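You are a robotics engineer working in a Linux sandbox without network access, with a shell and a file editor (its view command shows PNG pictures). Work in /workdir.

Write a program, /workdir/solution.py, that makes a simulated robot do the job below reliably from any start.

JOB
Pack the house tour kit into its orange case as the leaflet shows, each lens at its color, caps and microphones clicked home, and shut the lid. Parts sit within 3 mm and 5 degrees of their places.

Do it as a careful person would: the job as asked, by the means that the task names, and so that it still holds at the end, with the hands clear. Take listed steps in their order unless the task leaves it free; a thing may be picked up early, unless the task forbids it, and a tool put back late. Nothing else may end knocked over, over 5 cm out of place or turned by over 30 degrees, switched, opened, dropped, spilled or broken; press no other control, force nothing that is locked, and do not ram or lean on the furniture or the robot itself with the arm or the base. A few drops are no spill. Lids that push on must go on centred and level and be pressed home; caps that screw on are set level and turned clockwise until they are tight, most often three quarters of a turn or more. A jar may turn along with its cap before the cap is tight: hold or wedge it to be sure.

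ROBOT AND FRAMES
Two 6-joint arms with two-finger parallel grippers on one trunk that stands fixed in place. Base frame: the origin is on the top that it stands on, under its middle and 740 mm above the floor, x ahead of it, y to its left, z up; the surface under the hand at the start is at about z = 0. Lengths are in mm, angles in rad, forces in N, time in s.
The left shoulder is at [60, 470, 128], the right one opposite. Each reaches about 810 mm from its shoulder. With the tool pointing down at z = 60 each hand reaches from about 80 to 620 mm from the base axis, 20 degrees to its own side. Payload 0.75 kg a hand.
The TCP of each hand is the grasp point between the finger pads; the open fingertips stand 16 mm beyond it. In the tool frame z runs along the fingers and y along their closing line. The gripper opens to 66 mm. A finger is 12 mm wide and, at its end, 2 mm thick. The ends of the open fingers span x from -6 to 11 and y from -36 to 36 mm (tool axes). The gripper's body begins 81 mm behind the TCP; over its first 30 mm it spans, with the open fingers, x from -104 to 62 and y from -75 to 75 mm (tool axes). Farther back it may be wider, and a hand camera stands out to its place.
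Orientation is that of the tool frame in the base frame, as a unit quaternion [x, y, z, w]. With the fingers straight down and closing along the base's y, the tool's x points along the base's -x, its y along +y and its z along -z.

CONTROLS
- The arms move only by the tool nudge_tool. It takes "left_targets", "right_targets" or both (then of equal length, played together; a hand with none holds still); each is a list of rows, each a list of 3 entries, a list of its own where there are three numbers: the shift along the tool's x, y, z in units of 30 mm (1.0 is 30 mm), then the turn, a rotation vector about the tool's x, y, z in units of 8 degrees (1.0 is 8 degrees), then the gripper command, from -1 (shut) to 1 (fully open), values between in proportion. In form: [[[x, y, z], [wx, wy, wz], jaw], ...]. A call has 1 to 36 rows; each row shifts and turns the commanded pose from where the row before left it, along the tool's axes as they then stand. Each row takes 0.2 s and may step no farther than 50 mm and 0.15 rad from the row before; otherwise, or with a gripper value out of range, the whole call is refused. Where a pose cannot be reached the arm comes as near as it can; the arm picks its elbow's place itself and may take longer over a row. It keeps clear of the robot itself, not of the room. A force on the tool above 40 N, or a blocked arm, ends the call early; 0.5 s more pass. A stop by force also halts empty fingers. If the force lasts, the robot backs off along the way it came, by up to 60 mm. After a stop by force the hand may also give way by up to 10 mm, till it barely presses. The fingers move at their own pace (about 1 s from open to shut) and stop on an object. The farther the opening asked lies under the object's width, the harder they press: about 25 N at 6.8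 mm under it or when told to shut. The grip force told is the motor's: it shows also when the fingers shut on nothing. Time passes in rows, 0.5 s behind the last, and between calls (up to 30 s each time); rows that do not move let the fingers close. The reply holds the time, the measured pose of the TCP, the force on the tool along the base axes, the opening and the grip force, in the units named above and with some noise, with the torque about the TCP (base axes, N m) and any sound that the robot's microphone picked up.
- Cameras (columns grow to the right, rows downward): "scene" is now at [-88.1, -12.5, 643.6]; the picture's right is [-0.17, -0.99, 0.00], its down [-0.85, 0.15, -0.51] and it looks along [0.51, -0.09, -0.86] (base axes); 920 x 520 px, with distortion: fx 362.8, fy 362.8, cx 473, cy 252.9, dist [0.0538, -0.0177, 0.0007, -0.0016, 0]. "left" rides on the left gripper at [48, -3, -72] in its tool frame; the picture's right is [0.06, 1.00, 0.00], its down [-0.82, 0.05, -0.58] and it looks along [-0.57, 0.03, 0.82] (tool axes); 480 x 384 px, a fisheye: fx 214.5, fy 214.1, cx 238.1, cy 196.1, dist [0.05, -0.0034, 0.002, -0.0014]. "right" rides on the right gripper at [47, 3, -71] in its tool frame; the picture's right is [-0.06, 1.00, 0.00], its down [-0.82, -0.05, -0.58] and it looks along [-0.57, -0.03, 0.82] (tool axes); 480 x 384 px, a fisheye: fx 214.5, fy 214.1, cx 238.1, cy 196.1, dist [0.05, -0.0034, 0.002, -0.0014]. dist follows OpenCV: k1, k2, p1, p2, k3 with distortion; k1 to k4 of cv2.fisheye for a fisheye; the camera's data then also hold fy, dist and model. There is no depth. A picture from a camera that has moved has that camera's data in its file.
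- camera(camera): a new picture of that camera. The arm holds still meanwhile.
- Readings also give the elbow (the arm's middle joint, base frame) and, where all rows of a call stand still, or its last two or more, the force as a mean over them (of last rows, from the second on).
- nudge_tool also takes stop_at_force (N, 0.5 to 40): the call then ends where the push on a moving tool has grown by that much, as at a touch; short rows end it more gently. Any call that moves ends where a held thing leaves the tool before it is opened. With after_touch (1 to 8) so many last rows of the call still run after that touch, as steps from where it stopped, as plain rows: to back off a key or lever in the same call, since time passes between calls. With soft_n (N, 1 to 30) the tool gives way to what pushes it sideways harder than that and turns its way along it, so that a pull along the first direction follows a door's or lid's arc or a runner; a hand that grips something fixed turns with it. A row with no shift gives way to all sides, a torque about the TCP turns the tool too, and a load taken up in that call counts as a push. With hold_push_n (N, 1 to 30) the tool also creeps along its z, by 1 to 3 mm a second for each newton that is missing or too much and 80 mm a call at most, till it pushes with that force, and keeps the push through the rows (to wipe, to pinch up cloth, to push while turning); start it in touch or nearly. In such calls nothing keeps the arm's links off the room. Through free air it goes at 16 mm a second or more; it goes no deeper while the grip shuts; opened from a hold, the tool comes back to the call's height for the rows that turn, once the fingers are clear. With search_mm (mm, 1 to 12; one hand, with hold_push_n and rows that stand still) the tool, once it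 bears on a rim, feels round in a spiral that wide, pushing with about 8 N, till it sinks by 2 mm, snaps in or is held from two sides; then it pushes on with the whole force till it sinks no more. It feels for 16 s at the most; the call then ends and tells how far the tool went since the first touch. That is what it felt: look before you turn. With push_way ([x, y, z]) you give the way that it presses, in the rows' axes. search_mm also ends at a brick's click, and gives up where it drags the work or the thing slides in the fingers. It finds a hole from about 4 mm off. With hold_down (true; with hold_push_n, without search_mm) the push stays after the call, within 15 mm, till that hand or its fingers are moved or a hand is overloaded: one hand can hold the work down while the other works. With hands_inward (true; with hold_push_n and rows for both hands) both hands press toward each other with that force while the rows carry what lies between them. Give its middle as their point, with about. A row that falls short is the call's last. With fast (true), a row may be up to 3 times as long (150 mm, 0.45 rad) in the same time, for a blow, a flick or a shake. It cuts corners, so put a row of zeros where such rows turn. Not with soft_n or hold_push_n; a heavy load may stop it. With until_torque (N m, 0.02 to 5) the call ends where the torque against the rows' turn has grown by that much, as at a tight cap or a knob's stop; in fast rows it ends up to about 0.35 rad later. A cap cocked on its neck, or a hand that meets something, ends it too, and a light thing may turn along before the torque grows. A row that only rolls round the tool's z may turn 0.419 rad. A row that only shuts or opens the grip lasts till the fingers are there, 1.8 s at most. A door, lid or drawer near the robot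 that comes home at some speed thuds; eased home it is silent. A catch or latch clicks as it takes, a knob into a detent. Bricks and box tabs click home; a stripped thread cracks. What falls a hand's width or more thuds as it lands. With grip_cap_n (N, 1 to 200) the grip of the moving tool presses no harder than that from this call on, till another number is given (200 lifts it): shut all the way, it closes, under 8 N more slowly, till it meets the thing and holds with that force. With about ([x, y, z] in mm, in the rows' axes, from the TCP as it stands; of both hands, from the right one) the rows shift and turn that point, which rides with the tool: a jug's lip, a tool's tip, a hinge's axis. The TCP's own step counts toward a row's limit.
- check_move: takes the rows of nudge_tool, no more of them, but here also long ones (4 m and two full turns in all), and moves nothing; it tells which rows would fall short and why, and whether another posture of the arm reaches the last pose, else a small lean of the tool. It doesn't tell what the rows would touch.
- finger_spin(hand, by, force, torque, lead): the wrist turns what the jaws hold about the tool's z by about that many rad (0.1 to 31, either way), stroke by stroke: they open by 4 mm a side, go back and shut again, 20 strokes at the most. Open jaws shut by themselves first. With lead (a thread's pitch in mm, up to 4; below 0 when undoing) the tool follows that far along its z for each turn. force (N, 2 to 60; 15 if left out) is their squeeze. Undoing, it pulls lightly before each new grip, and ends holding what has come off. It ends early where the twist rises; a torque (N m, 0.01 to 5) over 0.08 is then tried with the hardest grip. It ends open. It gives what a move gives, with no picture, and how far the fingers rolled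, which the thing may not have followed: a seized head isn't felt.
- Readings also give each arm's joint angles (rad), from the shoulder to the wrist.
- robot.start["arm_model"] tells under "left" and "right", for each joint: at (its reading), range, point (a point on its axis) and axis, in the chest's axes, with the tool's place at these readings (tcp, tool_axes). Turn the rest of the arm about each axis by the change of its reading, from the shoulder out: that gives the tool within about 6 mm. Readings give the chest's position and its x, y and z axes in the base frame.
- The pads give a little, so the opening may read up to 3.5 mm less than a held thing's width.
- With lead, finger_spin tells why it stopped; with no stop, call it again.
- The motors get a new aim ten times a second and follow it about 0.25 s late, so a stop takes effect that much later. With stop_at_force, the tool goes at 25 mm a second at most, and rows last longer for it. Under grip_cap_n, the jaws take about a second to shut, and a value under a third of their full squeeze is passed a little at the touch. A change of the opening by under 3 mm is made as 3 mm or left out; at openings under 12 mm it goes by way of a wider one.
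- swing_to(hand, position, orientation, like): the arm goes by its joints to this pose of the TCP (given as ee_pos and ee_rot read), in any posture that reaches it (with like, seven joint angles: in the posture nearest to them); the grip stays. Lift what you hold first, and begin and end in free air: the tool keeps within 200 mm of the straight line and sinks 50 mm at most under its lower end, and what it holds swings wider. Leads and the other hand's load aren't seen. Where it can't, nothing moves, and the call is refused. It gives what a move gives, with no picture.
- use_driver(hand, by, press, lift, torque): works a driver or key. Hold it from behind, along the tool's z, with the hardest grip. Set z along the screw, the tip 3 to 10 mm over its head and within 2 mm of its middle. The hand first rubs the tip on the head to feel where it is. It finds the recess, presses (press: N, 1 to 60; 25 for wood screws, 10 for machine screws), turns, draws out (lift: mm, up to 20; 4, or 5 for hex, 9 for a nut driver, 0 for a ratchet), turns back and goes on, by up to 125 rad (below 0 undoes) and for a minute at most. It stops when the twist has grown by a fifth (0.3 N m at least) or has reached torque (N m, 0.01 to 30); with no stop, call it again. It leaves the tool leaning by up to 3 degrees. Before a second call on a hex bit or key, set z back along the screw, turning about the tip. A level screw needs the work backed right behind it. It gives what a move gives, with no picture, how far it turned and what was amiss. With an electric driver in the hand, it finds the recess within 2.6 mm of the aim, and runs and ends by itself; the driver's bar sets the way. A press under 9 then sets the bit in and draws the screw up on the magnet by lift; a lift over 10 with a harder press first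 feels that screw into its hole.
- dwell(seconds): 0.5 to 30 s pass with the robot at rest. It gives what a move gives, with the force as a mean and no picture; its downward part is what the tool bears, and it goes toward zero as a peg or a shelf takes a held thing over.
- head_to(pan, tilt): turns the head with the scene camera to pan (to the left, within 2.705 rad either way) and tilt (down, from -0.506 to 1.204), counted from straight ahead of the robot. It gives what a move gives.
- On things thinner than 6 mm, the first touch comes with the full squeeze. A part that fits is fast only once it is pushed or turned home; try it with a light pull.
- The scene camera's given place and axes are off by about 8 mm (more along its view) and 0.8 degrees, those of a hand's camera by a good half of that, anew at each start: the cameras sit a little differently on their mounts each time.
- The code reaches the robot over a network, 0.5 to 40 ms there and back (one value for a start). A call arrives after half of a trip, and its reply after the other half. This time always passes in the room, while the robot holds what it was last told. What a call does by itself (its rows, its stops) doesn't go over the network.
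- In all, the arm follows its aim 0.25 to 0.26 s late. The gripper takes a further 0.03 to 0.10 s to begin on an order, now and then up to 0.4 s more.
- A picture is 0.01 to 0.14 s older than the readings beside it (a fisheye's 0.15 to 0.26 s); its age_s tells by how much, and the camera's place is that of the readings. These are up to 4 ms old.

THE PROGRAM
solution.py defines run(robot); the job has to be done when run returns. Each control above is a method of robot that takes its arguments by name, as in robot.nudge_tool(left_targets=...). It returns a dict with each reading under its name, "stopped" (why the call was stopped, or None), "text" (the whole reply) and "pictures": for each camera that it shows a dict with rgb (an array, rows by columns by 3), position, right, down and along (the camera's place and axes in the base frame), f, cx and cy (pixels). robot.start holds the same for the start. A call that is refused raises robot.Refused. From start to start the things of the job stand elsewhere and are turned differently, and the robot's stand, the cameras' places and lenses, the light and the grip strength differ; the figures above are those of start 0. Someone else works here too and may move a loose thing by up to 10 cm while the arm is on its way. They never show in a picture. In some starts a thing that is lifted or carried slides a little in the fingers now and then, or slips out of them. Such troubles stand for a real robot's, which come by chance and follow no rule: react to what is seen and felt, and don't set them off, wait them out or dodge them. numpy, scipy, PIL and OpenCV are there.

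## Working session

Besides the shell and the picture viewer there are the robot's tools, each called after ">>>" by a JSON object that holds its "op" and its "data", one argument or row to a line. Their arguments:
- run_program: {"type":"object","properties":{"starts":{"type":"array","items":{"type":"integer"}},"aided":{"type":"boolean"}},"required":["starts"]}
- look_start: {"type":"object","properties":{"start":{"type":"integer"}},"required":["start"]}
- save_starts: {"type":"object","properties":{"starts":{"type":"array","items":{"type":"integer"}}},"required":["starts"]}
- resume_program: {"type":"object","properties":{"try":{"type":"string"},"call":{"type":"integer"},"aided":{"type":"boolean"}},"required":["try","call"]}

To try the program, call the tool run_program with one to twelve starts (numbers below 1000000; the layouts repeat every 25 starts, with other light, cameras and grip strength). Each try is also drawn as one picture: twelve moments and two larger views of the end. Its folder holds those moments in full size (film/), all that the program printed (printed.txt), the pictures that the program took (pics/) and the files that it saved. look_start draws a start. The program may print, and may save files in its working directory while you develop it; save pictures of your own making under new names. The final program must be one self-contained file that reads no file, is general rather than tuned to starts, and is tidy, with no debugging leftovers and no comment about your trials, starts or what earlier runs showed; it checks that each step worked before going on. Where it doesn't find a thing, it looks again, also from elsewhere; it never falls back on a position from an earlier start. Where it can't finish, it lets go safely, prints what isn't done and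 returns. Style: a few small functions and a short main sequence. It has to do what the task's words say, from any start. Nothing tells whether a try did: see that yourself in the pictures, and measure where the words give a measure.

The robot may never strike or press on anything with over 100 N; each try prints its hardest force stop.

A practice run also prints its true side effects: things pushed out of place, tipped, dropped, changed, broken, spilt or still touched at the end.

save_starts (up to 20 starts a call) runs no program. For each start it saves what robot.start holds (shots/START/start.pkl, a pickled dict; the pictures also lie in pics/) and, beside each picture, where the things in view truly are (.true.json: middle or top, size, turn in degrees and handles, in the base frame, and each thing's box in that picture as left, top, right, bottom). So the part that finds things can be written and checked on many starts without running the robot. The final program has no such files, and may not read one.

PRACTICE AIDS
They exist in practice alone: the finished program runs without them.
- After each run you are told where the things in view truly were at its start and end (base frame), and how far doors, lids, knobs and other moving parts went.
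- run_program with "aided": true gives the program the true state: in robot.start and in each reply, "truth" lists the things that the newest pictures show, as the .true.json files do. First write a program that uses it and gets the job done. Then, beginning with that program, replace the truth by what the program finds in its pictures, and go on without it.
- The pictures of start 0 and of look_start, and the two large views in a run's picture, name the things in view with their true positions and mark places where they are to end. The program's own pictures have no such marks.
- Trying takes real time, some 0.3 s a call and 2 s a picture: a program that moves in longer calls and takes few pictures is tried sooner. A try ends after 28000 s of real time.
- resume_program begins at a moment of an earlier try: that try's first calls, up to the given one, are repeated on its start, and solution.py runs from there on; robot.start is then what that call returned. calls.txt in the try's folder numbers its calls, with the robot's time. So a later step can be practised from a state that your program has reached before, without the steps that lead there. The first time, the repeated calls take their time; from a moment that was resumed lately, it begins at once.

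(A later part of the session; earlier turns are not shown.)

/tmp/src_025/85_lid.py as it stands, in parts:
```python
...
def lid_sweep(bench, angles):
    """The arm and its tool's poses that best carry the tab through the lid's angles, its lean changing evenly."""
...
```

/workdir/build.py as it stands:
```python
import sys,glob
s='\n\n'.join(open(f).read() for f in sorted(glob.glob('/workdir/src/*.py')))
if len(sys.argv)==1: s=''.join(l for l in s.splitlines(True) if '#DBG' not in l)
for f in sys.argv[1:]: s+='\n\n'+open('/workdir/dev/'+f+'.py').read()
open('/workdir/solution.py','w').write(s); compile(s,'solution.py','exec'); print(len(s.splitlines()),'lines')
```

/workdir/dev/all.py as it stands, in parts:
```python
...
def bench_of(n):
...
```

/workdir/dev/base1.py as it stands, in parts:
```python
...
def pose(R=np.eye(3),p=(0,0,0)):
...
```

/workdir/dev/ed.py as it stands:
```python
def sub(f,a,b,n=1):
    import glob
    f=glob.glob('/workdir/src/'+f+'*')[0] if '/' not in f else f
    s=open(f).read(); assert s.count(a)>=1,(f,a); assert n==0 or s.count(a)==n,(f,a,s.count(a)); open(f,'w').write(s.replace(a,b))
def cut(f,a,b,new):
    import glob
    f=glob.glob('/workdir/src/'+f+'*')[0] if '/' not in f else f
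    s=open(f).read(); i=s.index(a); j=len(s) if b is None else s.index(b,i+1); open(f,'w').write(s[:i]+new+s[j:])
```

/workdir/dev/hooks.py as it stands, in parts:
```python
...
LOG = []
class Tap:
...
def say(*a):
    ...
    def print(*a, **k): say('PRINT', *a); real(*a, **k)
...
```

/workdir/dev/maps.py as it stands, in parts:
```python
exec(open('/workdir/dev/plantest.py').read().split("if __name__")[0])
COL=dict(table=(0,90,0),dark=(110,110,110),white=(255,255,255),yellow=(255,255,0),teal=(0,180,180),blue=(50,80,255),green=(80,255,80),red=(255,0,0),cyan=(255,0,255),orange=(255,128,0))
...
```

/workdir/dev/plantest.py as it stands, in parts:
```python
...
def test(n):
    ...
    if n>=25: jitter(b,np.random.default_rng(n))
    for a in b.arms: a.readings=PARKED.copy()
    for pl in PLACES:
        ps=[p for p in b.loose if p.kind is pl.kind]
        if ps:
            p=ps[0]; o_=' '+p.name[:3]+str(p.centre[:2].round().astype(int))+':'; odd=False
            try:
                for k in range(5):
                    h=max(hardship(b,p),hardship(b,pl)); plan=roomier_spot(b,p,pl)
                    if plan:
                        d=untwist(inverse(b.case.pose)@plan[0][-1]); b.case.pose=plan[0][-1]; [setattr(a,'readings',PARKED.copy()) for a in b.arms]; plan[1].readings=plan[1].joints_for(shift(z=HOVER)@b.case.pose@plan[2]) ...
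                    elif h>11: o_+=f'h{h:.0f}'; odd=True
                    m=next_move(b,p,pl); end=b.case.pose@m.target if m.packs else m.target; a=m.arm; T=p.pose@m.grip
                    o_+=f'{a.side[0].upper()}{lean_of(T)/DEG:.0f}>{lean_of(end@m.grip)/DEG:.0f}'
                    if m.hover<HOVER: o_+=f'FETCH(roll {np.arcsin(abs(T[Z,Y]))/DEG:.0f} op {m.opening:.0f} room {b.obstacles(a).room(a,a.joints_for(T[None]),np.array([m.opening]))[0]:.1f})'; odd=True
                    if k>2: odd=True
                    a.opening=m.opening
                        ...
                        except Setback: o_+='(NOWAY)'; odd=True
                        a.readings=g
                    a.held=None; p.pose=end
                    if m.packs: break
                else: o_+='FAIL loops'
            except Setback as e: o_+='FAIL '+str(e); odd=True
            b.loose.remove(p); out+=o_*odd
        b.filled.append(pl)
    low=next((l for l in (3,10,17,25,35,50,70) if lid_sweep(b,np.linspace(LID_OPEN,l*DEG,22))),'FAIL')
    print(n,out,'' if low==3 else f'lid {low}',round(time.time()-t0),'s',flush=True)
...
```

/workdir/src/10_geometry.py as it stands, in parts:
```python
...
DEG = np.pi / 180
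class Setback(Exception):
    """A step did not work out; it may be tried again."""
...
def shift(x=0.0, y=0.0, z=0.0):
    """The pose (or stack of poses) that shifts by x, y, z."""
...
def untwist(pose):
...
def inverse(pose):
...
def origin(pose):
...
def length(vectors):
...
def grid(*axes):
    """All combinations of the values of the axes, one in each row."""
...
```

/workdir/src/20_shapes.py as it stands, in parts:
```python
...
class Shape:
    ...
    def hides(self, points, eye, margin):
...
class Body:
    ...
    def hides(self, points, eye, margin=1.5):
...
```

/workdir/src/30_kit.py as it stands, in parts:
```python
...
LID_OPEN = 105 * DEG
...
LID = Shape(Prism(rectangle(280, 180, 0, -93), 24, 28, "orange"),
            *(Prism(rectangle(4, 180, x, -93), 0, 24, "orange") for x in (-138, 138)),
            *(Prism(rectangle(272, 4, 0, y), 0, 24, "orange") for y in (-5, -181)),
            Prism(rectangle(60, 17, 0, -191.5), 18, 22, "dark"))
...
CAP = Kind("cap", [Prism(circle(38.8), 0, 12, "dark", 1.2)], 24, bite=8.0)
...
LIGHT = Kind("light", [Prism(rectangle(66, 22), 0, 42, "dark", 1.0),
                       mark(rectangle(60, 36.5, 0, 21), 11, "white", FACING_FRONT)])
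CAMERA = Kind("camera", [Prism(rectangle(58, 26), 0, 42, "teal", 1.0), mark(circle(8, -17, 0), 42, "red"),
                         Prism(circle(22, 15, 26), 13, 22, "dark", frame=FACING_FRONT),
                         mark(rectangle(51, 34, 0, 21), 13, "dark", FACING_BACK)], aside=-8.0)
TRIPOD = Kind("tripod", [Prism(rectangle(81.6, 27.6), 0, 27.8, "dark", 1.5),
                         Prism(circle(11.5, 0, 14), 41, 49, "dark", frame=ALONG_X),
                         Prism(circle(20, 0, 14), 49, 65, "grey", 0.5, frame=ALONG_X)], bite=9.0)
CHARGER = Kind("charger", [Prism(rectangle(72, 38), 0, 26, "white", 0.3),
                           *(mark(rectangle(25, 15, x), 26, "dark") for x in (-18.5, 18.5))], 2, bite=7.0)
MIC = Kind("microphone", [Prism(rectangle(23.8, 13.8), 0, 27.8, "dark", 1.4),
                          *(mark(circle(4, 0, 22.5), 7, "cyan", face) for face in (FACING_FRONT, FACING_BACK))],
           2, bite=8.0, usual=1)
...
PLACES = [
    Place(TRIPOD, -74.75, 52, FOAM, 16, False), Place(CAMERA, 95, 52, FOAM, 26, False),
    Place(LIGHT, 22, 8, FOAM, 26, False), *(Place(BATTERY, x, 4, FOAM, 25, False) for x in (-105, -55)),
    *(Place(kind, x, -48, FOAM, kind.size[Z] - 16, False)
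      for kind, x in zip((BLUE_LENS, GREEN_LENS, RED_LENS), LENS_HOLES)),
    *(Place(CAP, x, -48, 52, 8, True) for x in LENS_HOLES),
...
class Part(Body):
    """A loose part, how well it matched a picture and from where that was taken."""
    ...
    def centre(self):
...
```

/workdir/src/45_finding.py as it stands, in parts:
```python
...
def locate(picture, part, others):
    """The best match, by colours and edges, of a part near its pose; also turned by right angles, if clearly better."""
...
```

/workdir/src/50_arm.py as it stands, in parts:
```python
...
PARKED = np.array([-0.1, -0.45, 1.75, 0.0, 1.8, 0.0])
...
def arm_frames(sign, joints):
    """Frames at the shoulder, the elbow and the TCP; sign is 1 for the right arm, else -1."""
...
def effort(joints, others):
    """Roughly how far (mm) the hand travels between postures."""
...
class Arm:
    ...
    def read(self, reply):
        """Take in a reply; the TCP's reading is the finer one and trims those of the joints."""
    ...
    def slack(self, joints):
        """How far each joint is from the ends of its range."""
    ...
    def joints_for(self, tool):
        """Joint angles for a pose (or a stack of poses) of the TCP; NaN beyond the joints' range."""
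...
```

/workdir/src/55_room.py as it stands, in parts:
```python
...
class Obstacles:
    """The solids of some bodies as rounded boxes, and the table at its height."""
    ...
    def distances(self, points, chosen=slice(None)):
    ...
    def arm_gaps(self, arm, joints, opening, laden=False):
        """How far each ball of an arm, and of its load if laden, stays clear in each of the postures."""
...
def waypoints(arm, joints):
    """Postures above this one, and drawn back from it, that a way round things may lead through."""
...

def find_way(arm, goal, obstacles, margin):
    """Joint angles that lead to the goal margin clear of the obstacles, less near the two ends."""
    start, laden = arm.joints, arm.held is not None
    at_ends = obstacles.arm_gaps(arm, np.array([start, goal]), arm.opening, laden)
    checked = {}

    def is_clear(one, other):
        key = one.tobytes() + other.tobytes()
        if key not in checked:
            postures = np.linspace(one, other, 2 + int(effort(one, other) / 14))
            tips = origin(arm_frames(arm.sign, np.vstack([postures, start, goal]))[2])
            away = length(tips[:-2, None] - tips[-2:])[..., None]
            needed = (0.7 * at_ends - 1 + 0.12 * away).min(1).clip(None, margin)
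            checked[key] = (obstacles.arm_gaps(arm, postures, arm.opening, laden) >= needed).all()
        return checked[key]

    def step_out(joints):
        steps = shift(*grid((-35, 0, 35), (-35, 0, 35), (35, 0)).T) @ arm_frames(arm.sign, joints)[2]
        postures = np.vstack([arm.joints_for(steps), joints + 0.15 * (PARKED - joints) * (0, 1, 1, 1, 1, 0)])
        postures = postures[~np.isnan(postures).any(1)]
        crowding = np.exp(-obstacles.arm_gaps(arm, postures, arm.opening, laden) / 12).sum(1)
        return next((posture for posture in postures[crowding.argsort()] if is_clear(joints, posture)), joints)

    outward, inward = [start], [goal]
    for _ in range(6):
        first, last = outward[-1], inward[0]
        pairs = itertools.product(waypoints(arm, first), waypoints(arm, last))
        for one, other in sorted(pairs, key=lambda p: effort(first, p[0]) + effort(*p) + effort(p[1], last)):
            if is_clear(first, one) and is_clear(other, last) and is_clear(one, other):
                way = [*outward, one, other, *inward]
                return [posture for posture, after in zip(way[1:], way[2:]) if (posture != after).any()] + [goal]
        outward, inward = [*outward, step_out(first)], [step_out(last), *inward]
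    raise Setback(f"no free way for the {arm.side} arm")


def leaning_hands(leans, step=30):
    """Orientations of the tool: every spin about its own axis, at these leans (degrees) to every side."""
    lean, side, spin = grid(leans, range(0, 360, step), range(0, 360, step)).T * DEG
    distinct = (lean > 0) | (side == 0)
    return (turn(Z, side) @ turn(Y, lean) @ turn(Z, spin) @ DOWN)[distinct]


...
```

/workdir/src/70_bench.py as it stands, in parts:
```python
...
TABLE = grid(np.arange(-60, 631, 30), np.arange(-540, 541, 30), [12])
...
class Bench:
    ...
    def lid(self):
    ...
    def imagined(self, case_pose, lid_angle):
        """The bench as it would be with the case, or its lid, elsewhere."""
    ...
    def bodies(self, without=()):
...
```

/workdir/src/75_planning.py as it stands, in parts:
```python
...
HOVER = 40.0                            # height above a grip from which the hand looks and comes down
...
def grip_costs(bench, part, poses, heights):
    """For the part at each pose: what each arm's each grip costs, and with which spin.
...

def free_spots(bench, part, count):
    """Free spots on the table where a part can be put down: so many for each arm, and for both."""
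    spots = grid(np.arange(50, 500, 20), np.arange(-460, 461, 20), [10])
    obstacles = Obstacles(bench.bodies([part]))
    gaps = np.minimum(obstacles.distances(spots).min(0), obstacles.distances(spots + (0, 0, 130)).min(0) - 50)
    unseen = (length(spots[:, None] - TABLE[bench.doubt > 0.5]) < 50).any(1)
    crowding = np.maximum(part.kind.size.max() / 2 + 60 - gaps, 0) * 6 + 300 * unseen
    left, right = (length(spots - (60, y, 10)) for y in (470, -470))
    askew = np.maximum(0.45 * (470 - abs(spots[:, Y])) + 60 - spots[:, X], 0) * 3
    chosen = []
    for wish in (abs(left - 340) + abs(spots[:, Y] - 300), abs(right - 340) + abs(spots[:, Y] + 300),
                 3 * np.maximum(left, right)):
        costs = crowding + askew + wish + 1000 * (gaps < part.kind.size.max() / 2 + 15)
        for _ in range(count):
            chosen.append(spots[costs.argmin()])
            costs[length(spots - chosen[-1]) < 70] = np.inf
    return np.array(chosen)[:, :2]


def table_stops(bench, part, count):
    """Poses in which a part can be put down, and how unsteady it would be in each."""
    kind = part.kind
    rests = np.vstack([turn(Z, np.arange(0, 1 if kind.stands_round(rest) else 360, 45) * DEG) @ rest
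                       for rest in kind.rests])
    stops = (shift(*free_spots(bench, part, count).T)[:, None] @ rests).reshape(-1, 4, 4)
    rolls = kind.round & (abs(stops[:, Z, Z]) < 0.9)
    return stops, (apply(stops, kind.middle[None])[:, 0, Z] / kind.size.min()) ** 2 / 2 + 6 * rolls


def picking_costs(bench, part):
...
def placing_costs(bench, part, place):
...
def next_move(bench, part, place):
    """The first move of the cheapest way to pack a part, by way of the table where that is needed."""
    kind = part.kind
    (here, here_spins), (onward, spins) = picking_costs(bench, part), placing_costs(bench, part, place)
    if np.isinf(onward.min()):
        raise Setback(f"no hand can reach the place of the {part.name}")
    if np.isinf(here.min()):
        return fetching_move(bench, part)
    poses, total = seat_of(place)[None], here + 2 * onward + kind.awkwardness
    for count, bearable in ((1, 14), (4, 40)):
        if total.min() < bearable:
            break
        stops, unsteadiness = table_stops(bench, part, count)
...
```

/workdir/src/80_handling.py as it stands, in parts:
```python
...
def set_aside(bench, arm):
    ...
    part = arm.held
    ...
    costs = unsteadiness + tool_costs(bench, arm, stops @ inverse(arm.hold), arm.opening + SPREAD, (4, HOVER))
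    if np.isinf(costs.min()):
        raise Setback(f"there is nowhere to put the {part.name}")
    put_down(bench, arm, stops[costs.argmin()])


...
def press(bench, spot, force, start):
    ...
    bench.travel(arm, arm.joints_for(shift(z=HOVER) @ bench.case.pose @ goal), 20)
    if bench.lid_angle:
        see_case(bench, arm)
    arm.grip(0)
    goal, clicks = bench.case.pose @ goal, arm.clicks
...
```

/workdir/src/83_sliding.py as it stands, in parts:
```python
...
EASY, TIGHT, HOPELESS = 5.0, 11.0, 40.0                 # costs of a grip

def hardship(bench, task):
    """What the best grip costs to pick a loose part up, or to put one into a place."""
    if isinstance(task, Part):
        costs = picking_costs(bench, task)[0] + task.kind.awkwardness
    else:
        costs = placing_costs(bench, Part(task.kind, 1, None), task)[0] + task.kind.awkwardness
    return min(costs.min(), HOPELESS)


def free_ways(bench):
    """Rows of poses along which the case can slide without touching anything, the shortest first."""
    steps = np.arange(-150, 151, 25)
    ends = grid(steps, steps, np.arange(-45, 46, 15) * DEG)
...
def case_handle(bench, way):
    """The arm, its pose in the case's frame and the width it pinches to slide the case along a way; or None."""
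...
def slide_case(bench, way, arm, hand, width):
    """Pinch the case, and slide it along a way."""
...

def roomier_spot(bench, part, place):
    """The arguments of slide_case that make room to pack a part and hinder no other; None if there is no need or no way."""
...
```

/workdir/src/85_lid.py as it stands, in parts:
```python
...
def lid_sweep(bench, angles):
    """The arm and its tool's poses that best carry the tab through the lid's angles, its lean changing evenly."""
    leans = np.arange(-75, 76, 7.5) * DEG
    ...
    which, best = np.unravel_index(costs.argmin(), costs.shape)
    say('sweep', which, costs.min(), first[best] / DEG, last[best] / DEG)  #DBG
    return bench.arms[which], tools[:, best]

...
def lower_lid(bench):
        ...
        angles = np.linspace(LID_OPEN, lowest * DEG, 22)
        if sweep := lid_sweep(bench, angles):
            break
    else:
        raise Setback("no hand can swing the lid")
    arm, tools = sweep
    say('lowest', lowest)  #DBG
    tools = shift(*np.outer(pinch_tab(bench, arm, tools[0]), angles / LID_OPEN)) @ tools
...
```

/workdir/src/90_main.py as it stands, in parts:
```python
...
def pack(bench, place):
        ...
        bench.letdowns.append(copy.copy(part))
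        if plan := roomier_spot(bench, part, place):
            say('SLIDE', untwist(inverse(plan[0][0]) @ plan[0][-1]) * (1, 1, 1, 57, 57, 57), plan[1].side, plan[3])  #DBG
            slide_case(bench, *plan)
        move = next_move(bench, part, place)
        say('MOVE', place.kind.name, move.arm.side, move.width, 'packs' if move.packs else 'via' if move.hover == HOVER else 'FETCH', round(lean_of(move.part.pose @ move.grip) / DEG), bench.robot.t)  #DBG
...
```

View /workdir/v/a.png

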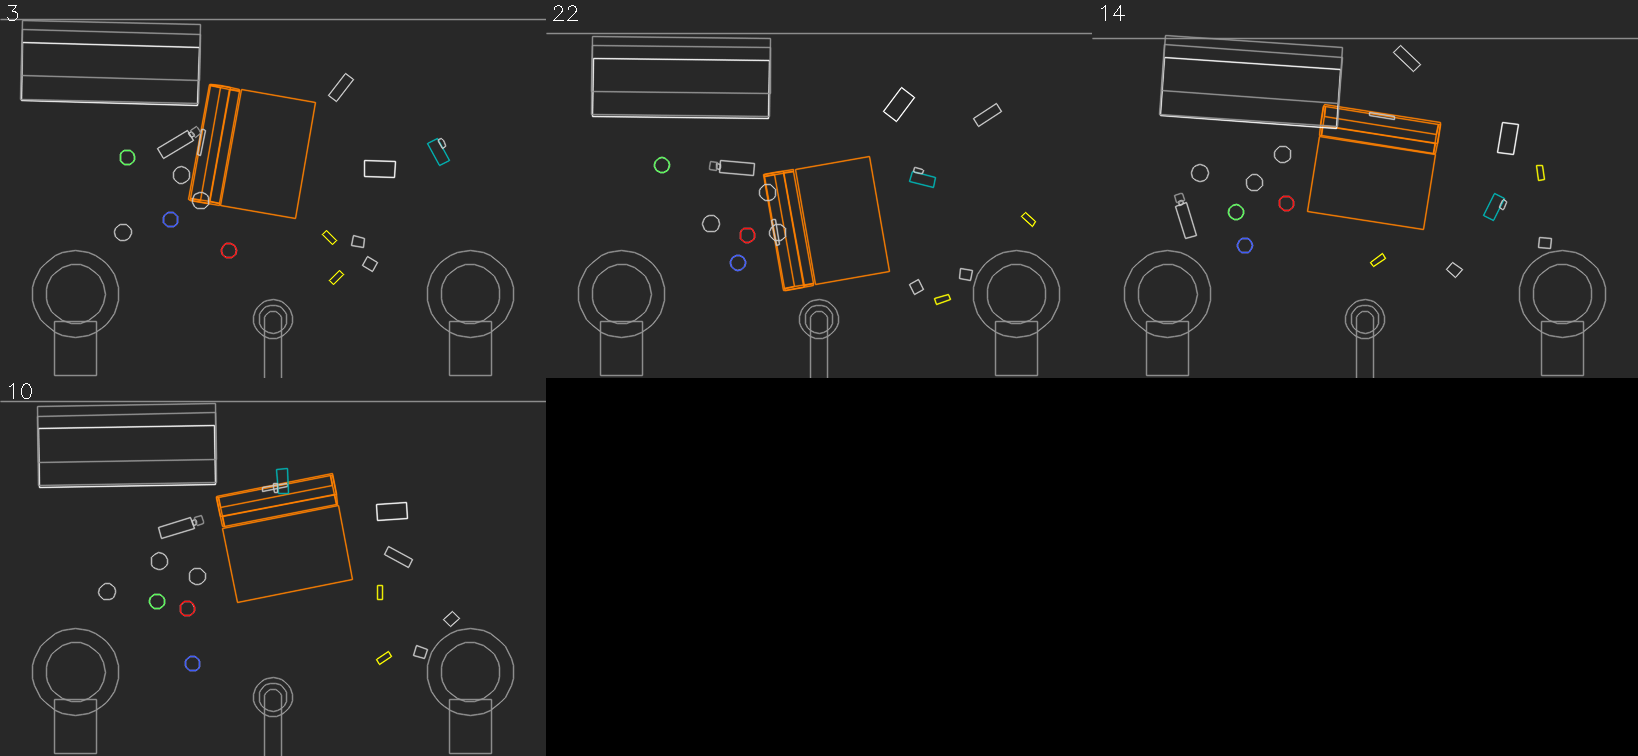

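```bash
cd /workdir && cat > /tmp/p1.py <<'EOF'
exec(open('/workdir/dev/all.py').read())
b=bench_of(22); b.filled=PLACES[:8]; b.loose=[p for p in b.loose if p.kind in (CAP,MIC,CHARGER)]
for d in (0,1):
    if d: b.case.pose=b.case.pose@shift(25,-100)
    cap=Part(CAP,1,None); S=grid(np.arange(60,601,45),np.arange(200,-201,-50)); t=time.time()
    c=grip_costs(b,cap,shift(*S.T),(0,HOVER))[0].min(2); print(time.time()-t)
    for r in range(12,-1,-1): print(int(S[r*9,0]),' '.join('%3s/%-3s'%tuple('-' if np.isinf(x) else int(x) for x in c[r*9+k]) for k in range(9)))
    print(free_spots(b,cap,4)[-4:].tolist()); print([placing_costs(b,cap,pl)[0].min(2)[0] for pl in PLACES[8:11]],[(p.centre[:2].round(),picking_costs(b,p)[0].min(2)[0]) for p in b.loose if p.kind is CAP])
EOF
python3 /tmp/p1.py
```

```text
8.382450580596924
600   -/-     -/-     -/-     -/-     -/3     -/2     -/1     -/1     -/1  
555   -/-     -/-     -/-     -/3     3/1     7/1     -/1     -/1     -/1  
510   -/-     -/-     -/5    10/2     2/1     4/1     -/1     -/1     -/-  
465   1/-     1/-     1/3     1/1     2/1     4/1     -/1     -/1     -/1  
420   1/-     1/-     1/3     2/1     2/1     4/1     -/1     -/1     -/1  
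375   1/-     1/-     2/-     4/-     -/-     -/-     -/-     -/1     -/1  
330   1/-     2/-     -/-     -/-     -/-     -/-     -/-     -/1     -/1  
285   1/-     2/-     -/-     -/-     -/-     -/-     -/-     -/1     -/1  
240   1/-     1/-     -/-     -/-     -/-     -/-     -/-     -/-     -/1  
195   1/-     1/-     -/-     -/-     -/-     -/-     -/-     -/-     -/1  
150   1/-     1/-    18/-     -/-     -/-     -/-     -/-     -/-     -/1  
105   1/-     1/-     9/-     -/-     -/-     -/-     -/-     -/-     -/3  
60   2/-     3/-     5/-     -/-     -/-     -/-     -/-     -/18    -/2  
[[450.0, 0.0], [490.0, -60.0], [190.0, -240.0], [270.0, -220.0]]
[array([7.94, 1.84]), array([5.7 , 1.27]), array([4.  , 1.01])] [(array([206.,  98.]), array([9.45,  inf])), (array([302., 122.]), array([9.45,  inf])), (array([227., 257.]), array([1.01,  inf]))]
7.954482555389404
600   -/-     -/-     -/-     -/-    12/3     -/2     -/1     -/1     -/1  
555   -/-     -/-     -/-     8/3     3/1     3/1     -/1     -/1     -/1  
510   -/-     -/-     -/5     2/3     2/1     3/1     6/1     -/1     -/-  
465   1/-     1/-     1/-     1/4     2/2     5/1     -/1     -/1     -/1  
420   1/-     1/-     1/-     2/-     3/21    -/-     -/4     -/-     -/14 
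375   1/-     1/-     1/-     2/-     -/-     -/-     -/-     -/-     -/-  
330   1/-     1/-     1/-     2/-     -/-     -/-     -/-     -/-     -/-  
285   1/-     1/-     1/-     1/-     -/-     -/-     -/-     -/-     -/-  
240   1/-     1/-     1/-     2/-    19/-     -/-     -/-     -/-     -/-  
195   1/-     1/-     1/-     1/-     9/-     -/-     -/-     -/-     -/-  
150   1/-     1/-     1/-     2/-    11/-     -/-     -/-     -/-     -/-  
105   1/-     1/-     2/-     2/-     9/-     -/-     -/-     -/7     -/2  
60   2/-     2/-     3/-     4/-     -/-     -/-     -/-     -/3     -/2  
[[190.0, 180.0], [110.0, 120.0], [490.0, 0.0], [390.0, 160.0]]
[array([ inf, 1.01]), array([inf,  1.]), array([ inf, 1.01])] [(array([206.,  98.]), array([1.31,  inf])), (array([302., 122.]), array([1.04,  inf])), (array([227., 257.]), array([1.01,  inf]))]
```

```bash
cd /workdir && cat > /tmp/e5.py <<'EOF'
exec(open('/workdir/dev/ed.py').read())
cut('75','def free_spots','def table_stops','''def free_spots(bench, part, count):
    """Free spots on the table where a part can be put down: so many for each arm, and for both."""
    spots = grid(np.arange(50, 560, 20), np.arange(-460, 461, 20), [10])
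    obstacles, radius = Obstacles(bench.bodies([part])), part.kind.size.max() / 2
    gaps = np.minimum(obstacles.distances(spots).min(0), obstacles.distances(spots + (0, 0, 130)).min(0) - 50)
    unseen = (length(spots[:, None] - TABLE[bench.doubt > 0.5]) < 50).any(1)
    askew = np.maximum(0.45 * (470 - abs(spots[:, Y])) + 60 - spots[:, X], 0)
    drawbacks = 6 * np.maximum(radius + 60 - gaps, 0) + 1000 * (gaps < radius + 15) + 300 * unseen + 3 * askew
    left, right = (length(spots - (60, y, 10)) + 200 * bench.lid.hides(spots + (0, 0, 70), np.array([60, y, 250]), 35)
                   for y in (470, -470))
    chosen = []
    for wish in (abs(left - 340) + abs(spots[:, Y] - 300), abs(right - 340) + abs(spots[:, Y] + 300),
                 3 * np.maximum(left, right)):
        costs = drawbacks + wish
        for _ in range(count):
            chosen.append(spots[costs.argmin()])
            costs[length(spots - chosen[-1]) < 70] = np.inf
    return np.array(chosen)[:, :2]


''')
sub('75','((1, 14), (4, 40))','((1, 14), (3, 24), (8, 45))')
cut('83','def hardship','def free_ways','''def hardship(bench, task):
    """What the best grip costs to pick a loose part up, to put one into a place, or to shut the lid."""
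    if task is LID:
        costs = lid_sweep(bench, np.linspace(LID_OPEN, 3 * DEG, 6))[0] / 2
    elif isinstance(task, Part):
        costs = picking_costs(bench, task)[0] + task.kind.awkwardness
    else:
        costs = placing_costs(bench, Part(task.kind, 1, None), task)[0] + task.kind.awkwardness
    return min(costs.min(), HOPELESS)


''')
cut('83','def roomier_spot',None,'''def roomier_spot(bench, tasks):
    """The arguments of slide_case that ease these tasks and hinder no other; None without need or way."""
    needs = [hardship(bench, task) for task in tasks]
    if max(needs) < TIGHT:
        return None
    others = [task for task in (*bench.empty, *bench.loose, LID) if task not in tasks]
    allowed = [0] * len(tasks) + [max(hardship(bench, task), EASY) for task in others]
    best, plan = sum(needs) - 3, None
    for distance, way in free_ways(bench):
        cost, moved = distance / 120, bench.imagined(way[-1], LID_OPEN)
        for task, allowance in zip((*tasks, *others), allowed):
            if cost < best:
                cost += max(hardship(moved, task) - allowance, 0)
        if cost < best and (handle := case_handle(bench, way)):
            best, plan = cost, (way, *handle)
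    return plan


def make_room(bench, *tasks):
    """Slide the case if these tasks are hard where it stands, and easier elsewhere."""
    if plan := roomier_spot(bench, tasks):
        say('SLIDE', untwist(inverse(plan[0][0]) @ plan[0][-1]) * (1, 1, 1, 57, 57, 57), plan[1].side, plan[3])  #DBG
        slide_case(bench, *plan)
''')
cut('90','        if plan := roomier','        move = next_move','''        make_room(bench, part, place)
''')
sub('85','"""The arm and its tool\'s poses that best carry the tab through the lid\'s angles, its lean changing evenly."""','"""The cost, the arm and its tool\'s poses that best carry the tab through the lid\'s angles, leaning evenly."""')
sub('85','''    if np.isinf(costs.min()):
        return None
''','')
sub('85','''    say('sweep', which, costs.min(), first[best] / DEG, last[best] / DEG)  #DBG
    return bench.arms[which], tools[:, best]''','''    return costs.min(), bench.arms[which], tools[:, best]''')
sub('85','''        if sweep := lid_sweep(bench, angles):
''','''        cost, arm, tools = lid_sweep(bench, angles)
        if np.isfinite(cost):
''')
sub('85','''    arm, tools = sweep
    say('lowest', lowest)''','''    say('lowest', lowest, cost, arm.side)''')
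sub('85','''    if bench.lid_angle:
        lower_lid''','''    if bench.lid_angle:
        make_room(bench, LID)
        lower_lid''')
sub('/workdir/dev/plantest.py','roomier_spot(b,p,pl)','roomier_spot(b,(p,pl))')
sub('/workdir/dev/plantest.py',"if lid_sweep(b,np.linspace(LID_OPEN,l*DEG,22))),'FAIL')","if np.isfinite(lid_sweep(b,np.linspace(LID_OPEN,l*DEG,22))[0])),'FAIL'); out+=f' lidh {hardship(b,LID):.0f}'")
EOF
python3 /tmp/e5.py; OMP_NUM_THREADS=1 python3 dev/plantest.py '[22,3,10,14,2,5,6,12]'; cat > /tmp/p2.py <<'EOF'
exec(open('/workdir/dev/all.py').read())
b=bench_of(14); b.filled=PLACES[:2]; b.loose=[p for p in b.loose if p.kind not in (TRIPOD,CAMERA)]
for a in b.arms: a.readings=PARKED.copy()
p=[p for p in b.loose if p.kind is LIGHT][0]; m=next_move(b,p,PLACES[2]); a=m.arm; a.opening=m.opening; g=a.joints_for(shift(z=40)@p.pose@m.grip); print(g,a.slack(g),origin(m.target),hardship(b,p))
a.readings=g; a.held=p; a.hold=inverse(m.grip); g2=a.joints_for(shift(z=40)@m.target@m.grip); o=b.obstacles(a,[p]); print(g2)
for w in waypoints(a,g): G=o.arm_gaps(a,np.linspace(g,w,8),a.opening,True); print(w,G.min(1).round(),G[-1].argmin())
EOF
python3 /tmp/p2.py
```

```text
22  cap[206  98]:SLIDE(25,-100,0 r22 h12>4,2)L30>30R30>30 mic[ 106 -349]:h12R15>15R45>45R0>0 lidh 2  97 s
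3  cap[282 172]:SLIDE(0,-25,-30 l22 h14>3,2)L0>0 lidh 5  118 s
14  lig[ 620 -100]:R45>45(NOWAY)R0>0 mic[ 182 -428]:h13R45>45R30>60 lidh 4  37 s
10  cam[514 -19]:SLIDE(25,-75,0 r28 h40>4,3)L45>45R30>30 lidh 4  72 s
5  lidh 5  33 s
2  lidh 4  50 s
6  lidh 4  15 s
12  lidh 4  33 s
[0.51 0.71 1.22 0.46 0.5  2.51] [0.82 0.46 0.77 2.44 0.15 0.44] [ 310. -280.    0.] 6.963464892258781
[0.44 0.48 1.64 0.31 1.75 0.38]
[0.51 0.71 1.22 0.46 0.5  2.51] [10. 10. 10. 10. 10. 10. 10. 10.] 39
[0.51 0.69 1.19 0.43 0.54 2.55] [10. 10. 11. 12. 12. 13. 14. 15.] 39
[0.51 0.66 1.15 0.39 0.6  2.6 ] [10. 11. 13. 15. 18. 19. 19. 19.] 105
[0.51 0.63 1.08 0.34 0.69 2.66] [10. 13. 17. 18. 18. 18. 19. 18.] 9
[0.51 0.62 0.94 0.29 0.84 2.73] [10. 15. 17. 17. 17. 17. 18. 19.] 105
[0.51 0.66 0.67 0.25 1.07 2.8 ] [10. 15. 13. 12. 12. 13. 16. 19.] 105
[0.51 0.51 1.22 0.46 0.5  2.51] [10. 12. 16. 16. 15. 14. 16. 18.] 105
[0.51 0.26 1.22 0.46 0.5  2.51] [10. 16. 15. 17. 22. 29. 38. 50.] 104
[ 0.51 -0.04  1.22  0.46  0.5   2.51] [10. 15. 19. 29. 46. 50. 50. 50.] 0
[0.21 0.51 1.22 0.46 0.5  2.51] [ 10.   1.  -1.  -6. -10. -13. -15. -16.] 63
[0.21 0.26 1.22 0.46 0.5  2.51] [10. -0. -1. -4. -6. -6. -5. -4.] 51
[ 0.21 -0.04  1.22  0.46  0.5   2.51] [10. -1. -1. -1. -1.  5. 28. 50.] 0
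[0.51 0.46 1.33 0.23 0.95 2.51] [ 10.  11.   9.   4.  -7. -17. -17. -17.] 16
[0.51 0.36 1.26 0.23 1.12 2.51] [ 10.  13.   7.  -8. -13.  -2.  -3.   0.] 80
[0.51 0.26 1.56 0.23 0.95 2.51] [ 10.   9.   3. -15. -17. -14. -15.  -8.] 81
[0.51 0.13 1.48 0.23 1.15 2.51] [ 10.   9.  -8. -16. -16. -10.  -5.  -0.] 113
[0.51 0.2  1.45 0.   1.4  2.51] [ 10.   9.  -7. -17. -10.  -4.  20.  36.] 109
[0.51 0.   1.3  0.   1.75 2.51] [ 10.   7. -13.  -3.   1.   7.  50.  50.] 0
[ 0.51 -0.2   1.9   0.    1.4   2.51] [ 10.   3. -17. -15.   6.  25.  50.  50.] 0
[ 0.51 -0.45  1.75  0.    1.8   2.51] [ 10.  -8. -16.  -5.  11.  50.  50.  50.] 0
```

```bash
cd /workdir && cat > /tmp/e6.py <<'EOF'
exec(open('/workdir/dev/ed.py').read())
cut('55','def find_way','def leaning_hands','''def find_way(arm, goal, obstacles, margin):
    """Joint angles that lead to the goal margin clear of the obstacles; less near the ends, or where it must be."""
    start, laden = arm.joints, arm.held is not None
    at_ends = obstacles.arm_gaps(arm, np.array([start, goal]), arm.opening, laden)
    narrowest = {}

    def is_clear(one, other):
        key = one.tobytes() + other.tobytes()
        if key not in narrowest:
            postures = np.linspace(one, other, 2 + int(effort(one, other) / 14))
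            tips = origin(arm_frames(arm.sign, np.vstack([postures, start, goal]))[2])
            away = length(tips[:-2, None] - tips[-2:])[..., None]
            gaps = obstacles.arm_gaps(arm, postures, arm.opening, laden)
            narrowest[key] = gaps[gaps < (0.7 * at_ends - 1 + 0.12 * away).min(1)].min(initial=np.inf)
        return narrowest[key] >= margin

    def step_out(joints):
        steps = shift(*grid((-35, 0, 35), (-35, 0, 35), (35, 0)).T) @ arm_frames(arm.sign, joints)[2]
        postures = np.vstack([arm.joints_for(steps), joints + 0.15 * (PARKED - joints) * (0, 1, 1, 1, 1, 0)])
        postures = postures[~np.isnan(postures).any(1)]
        crowding = np.exp(-obstacles.arm_gaps(arm, postures, arm.opening, laden) / 12).sum(1)
        return next((posture for posture in postures[crowding.argsort()] if is_clear(joints, posture)), joints)

    for margin in (margin, 14, 8):
        outward, inward = [start], [goal]
        for _ in range(5):
            first, last = outward[-1], inward[0]
            pairs = itertools.product(waypoints(arm, first), waypoints(arm, last))
            for one, other in sorted(pairs, key=lambda p: effort(first, p[0]) + effort(*p) + effort(p[1], last)):
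                if is_clear(first, one) and is_clear(other, last) and is_clear(one, other):
                    way = [*outward, one, other, *inward]
                    return [posture for posture, after in zip(way[1:], way[2:]) if (posture != after).any()] + [goal]
            outward, inward = [*outward, step_out(first)], [step_out(last), *inward]
        say('narrow way', margin)  #DBG
    raise Setback(f"no free way for the {arm.side} arm")


''')
EOF
python3 /tmp/e6.py; OMP_NUM_THREADS=1 python3 dev/plantest.py '[14,19]'; python3 build.py hooks x9
```

```text
14  mic[ 182 -428]:h13R45>45R30>60 lidh 4  38 s
19  blu[115 285]:SLIDE(75,-50,45 l22 h40>2,2)L15>15 lidh 3  102 s
2122 lines
```

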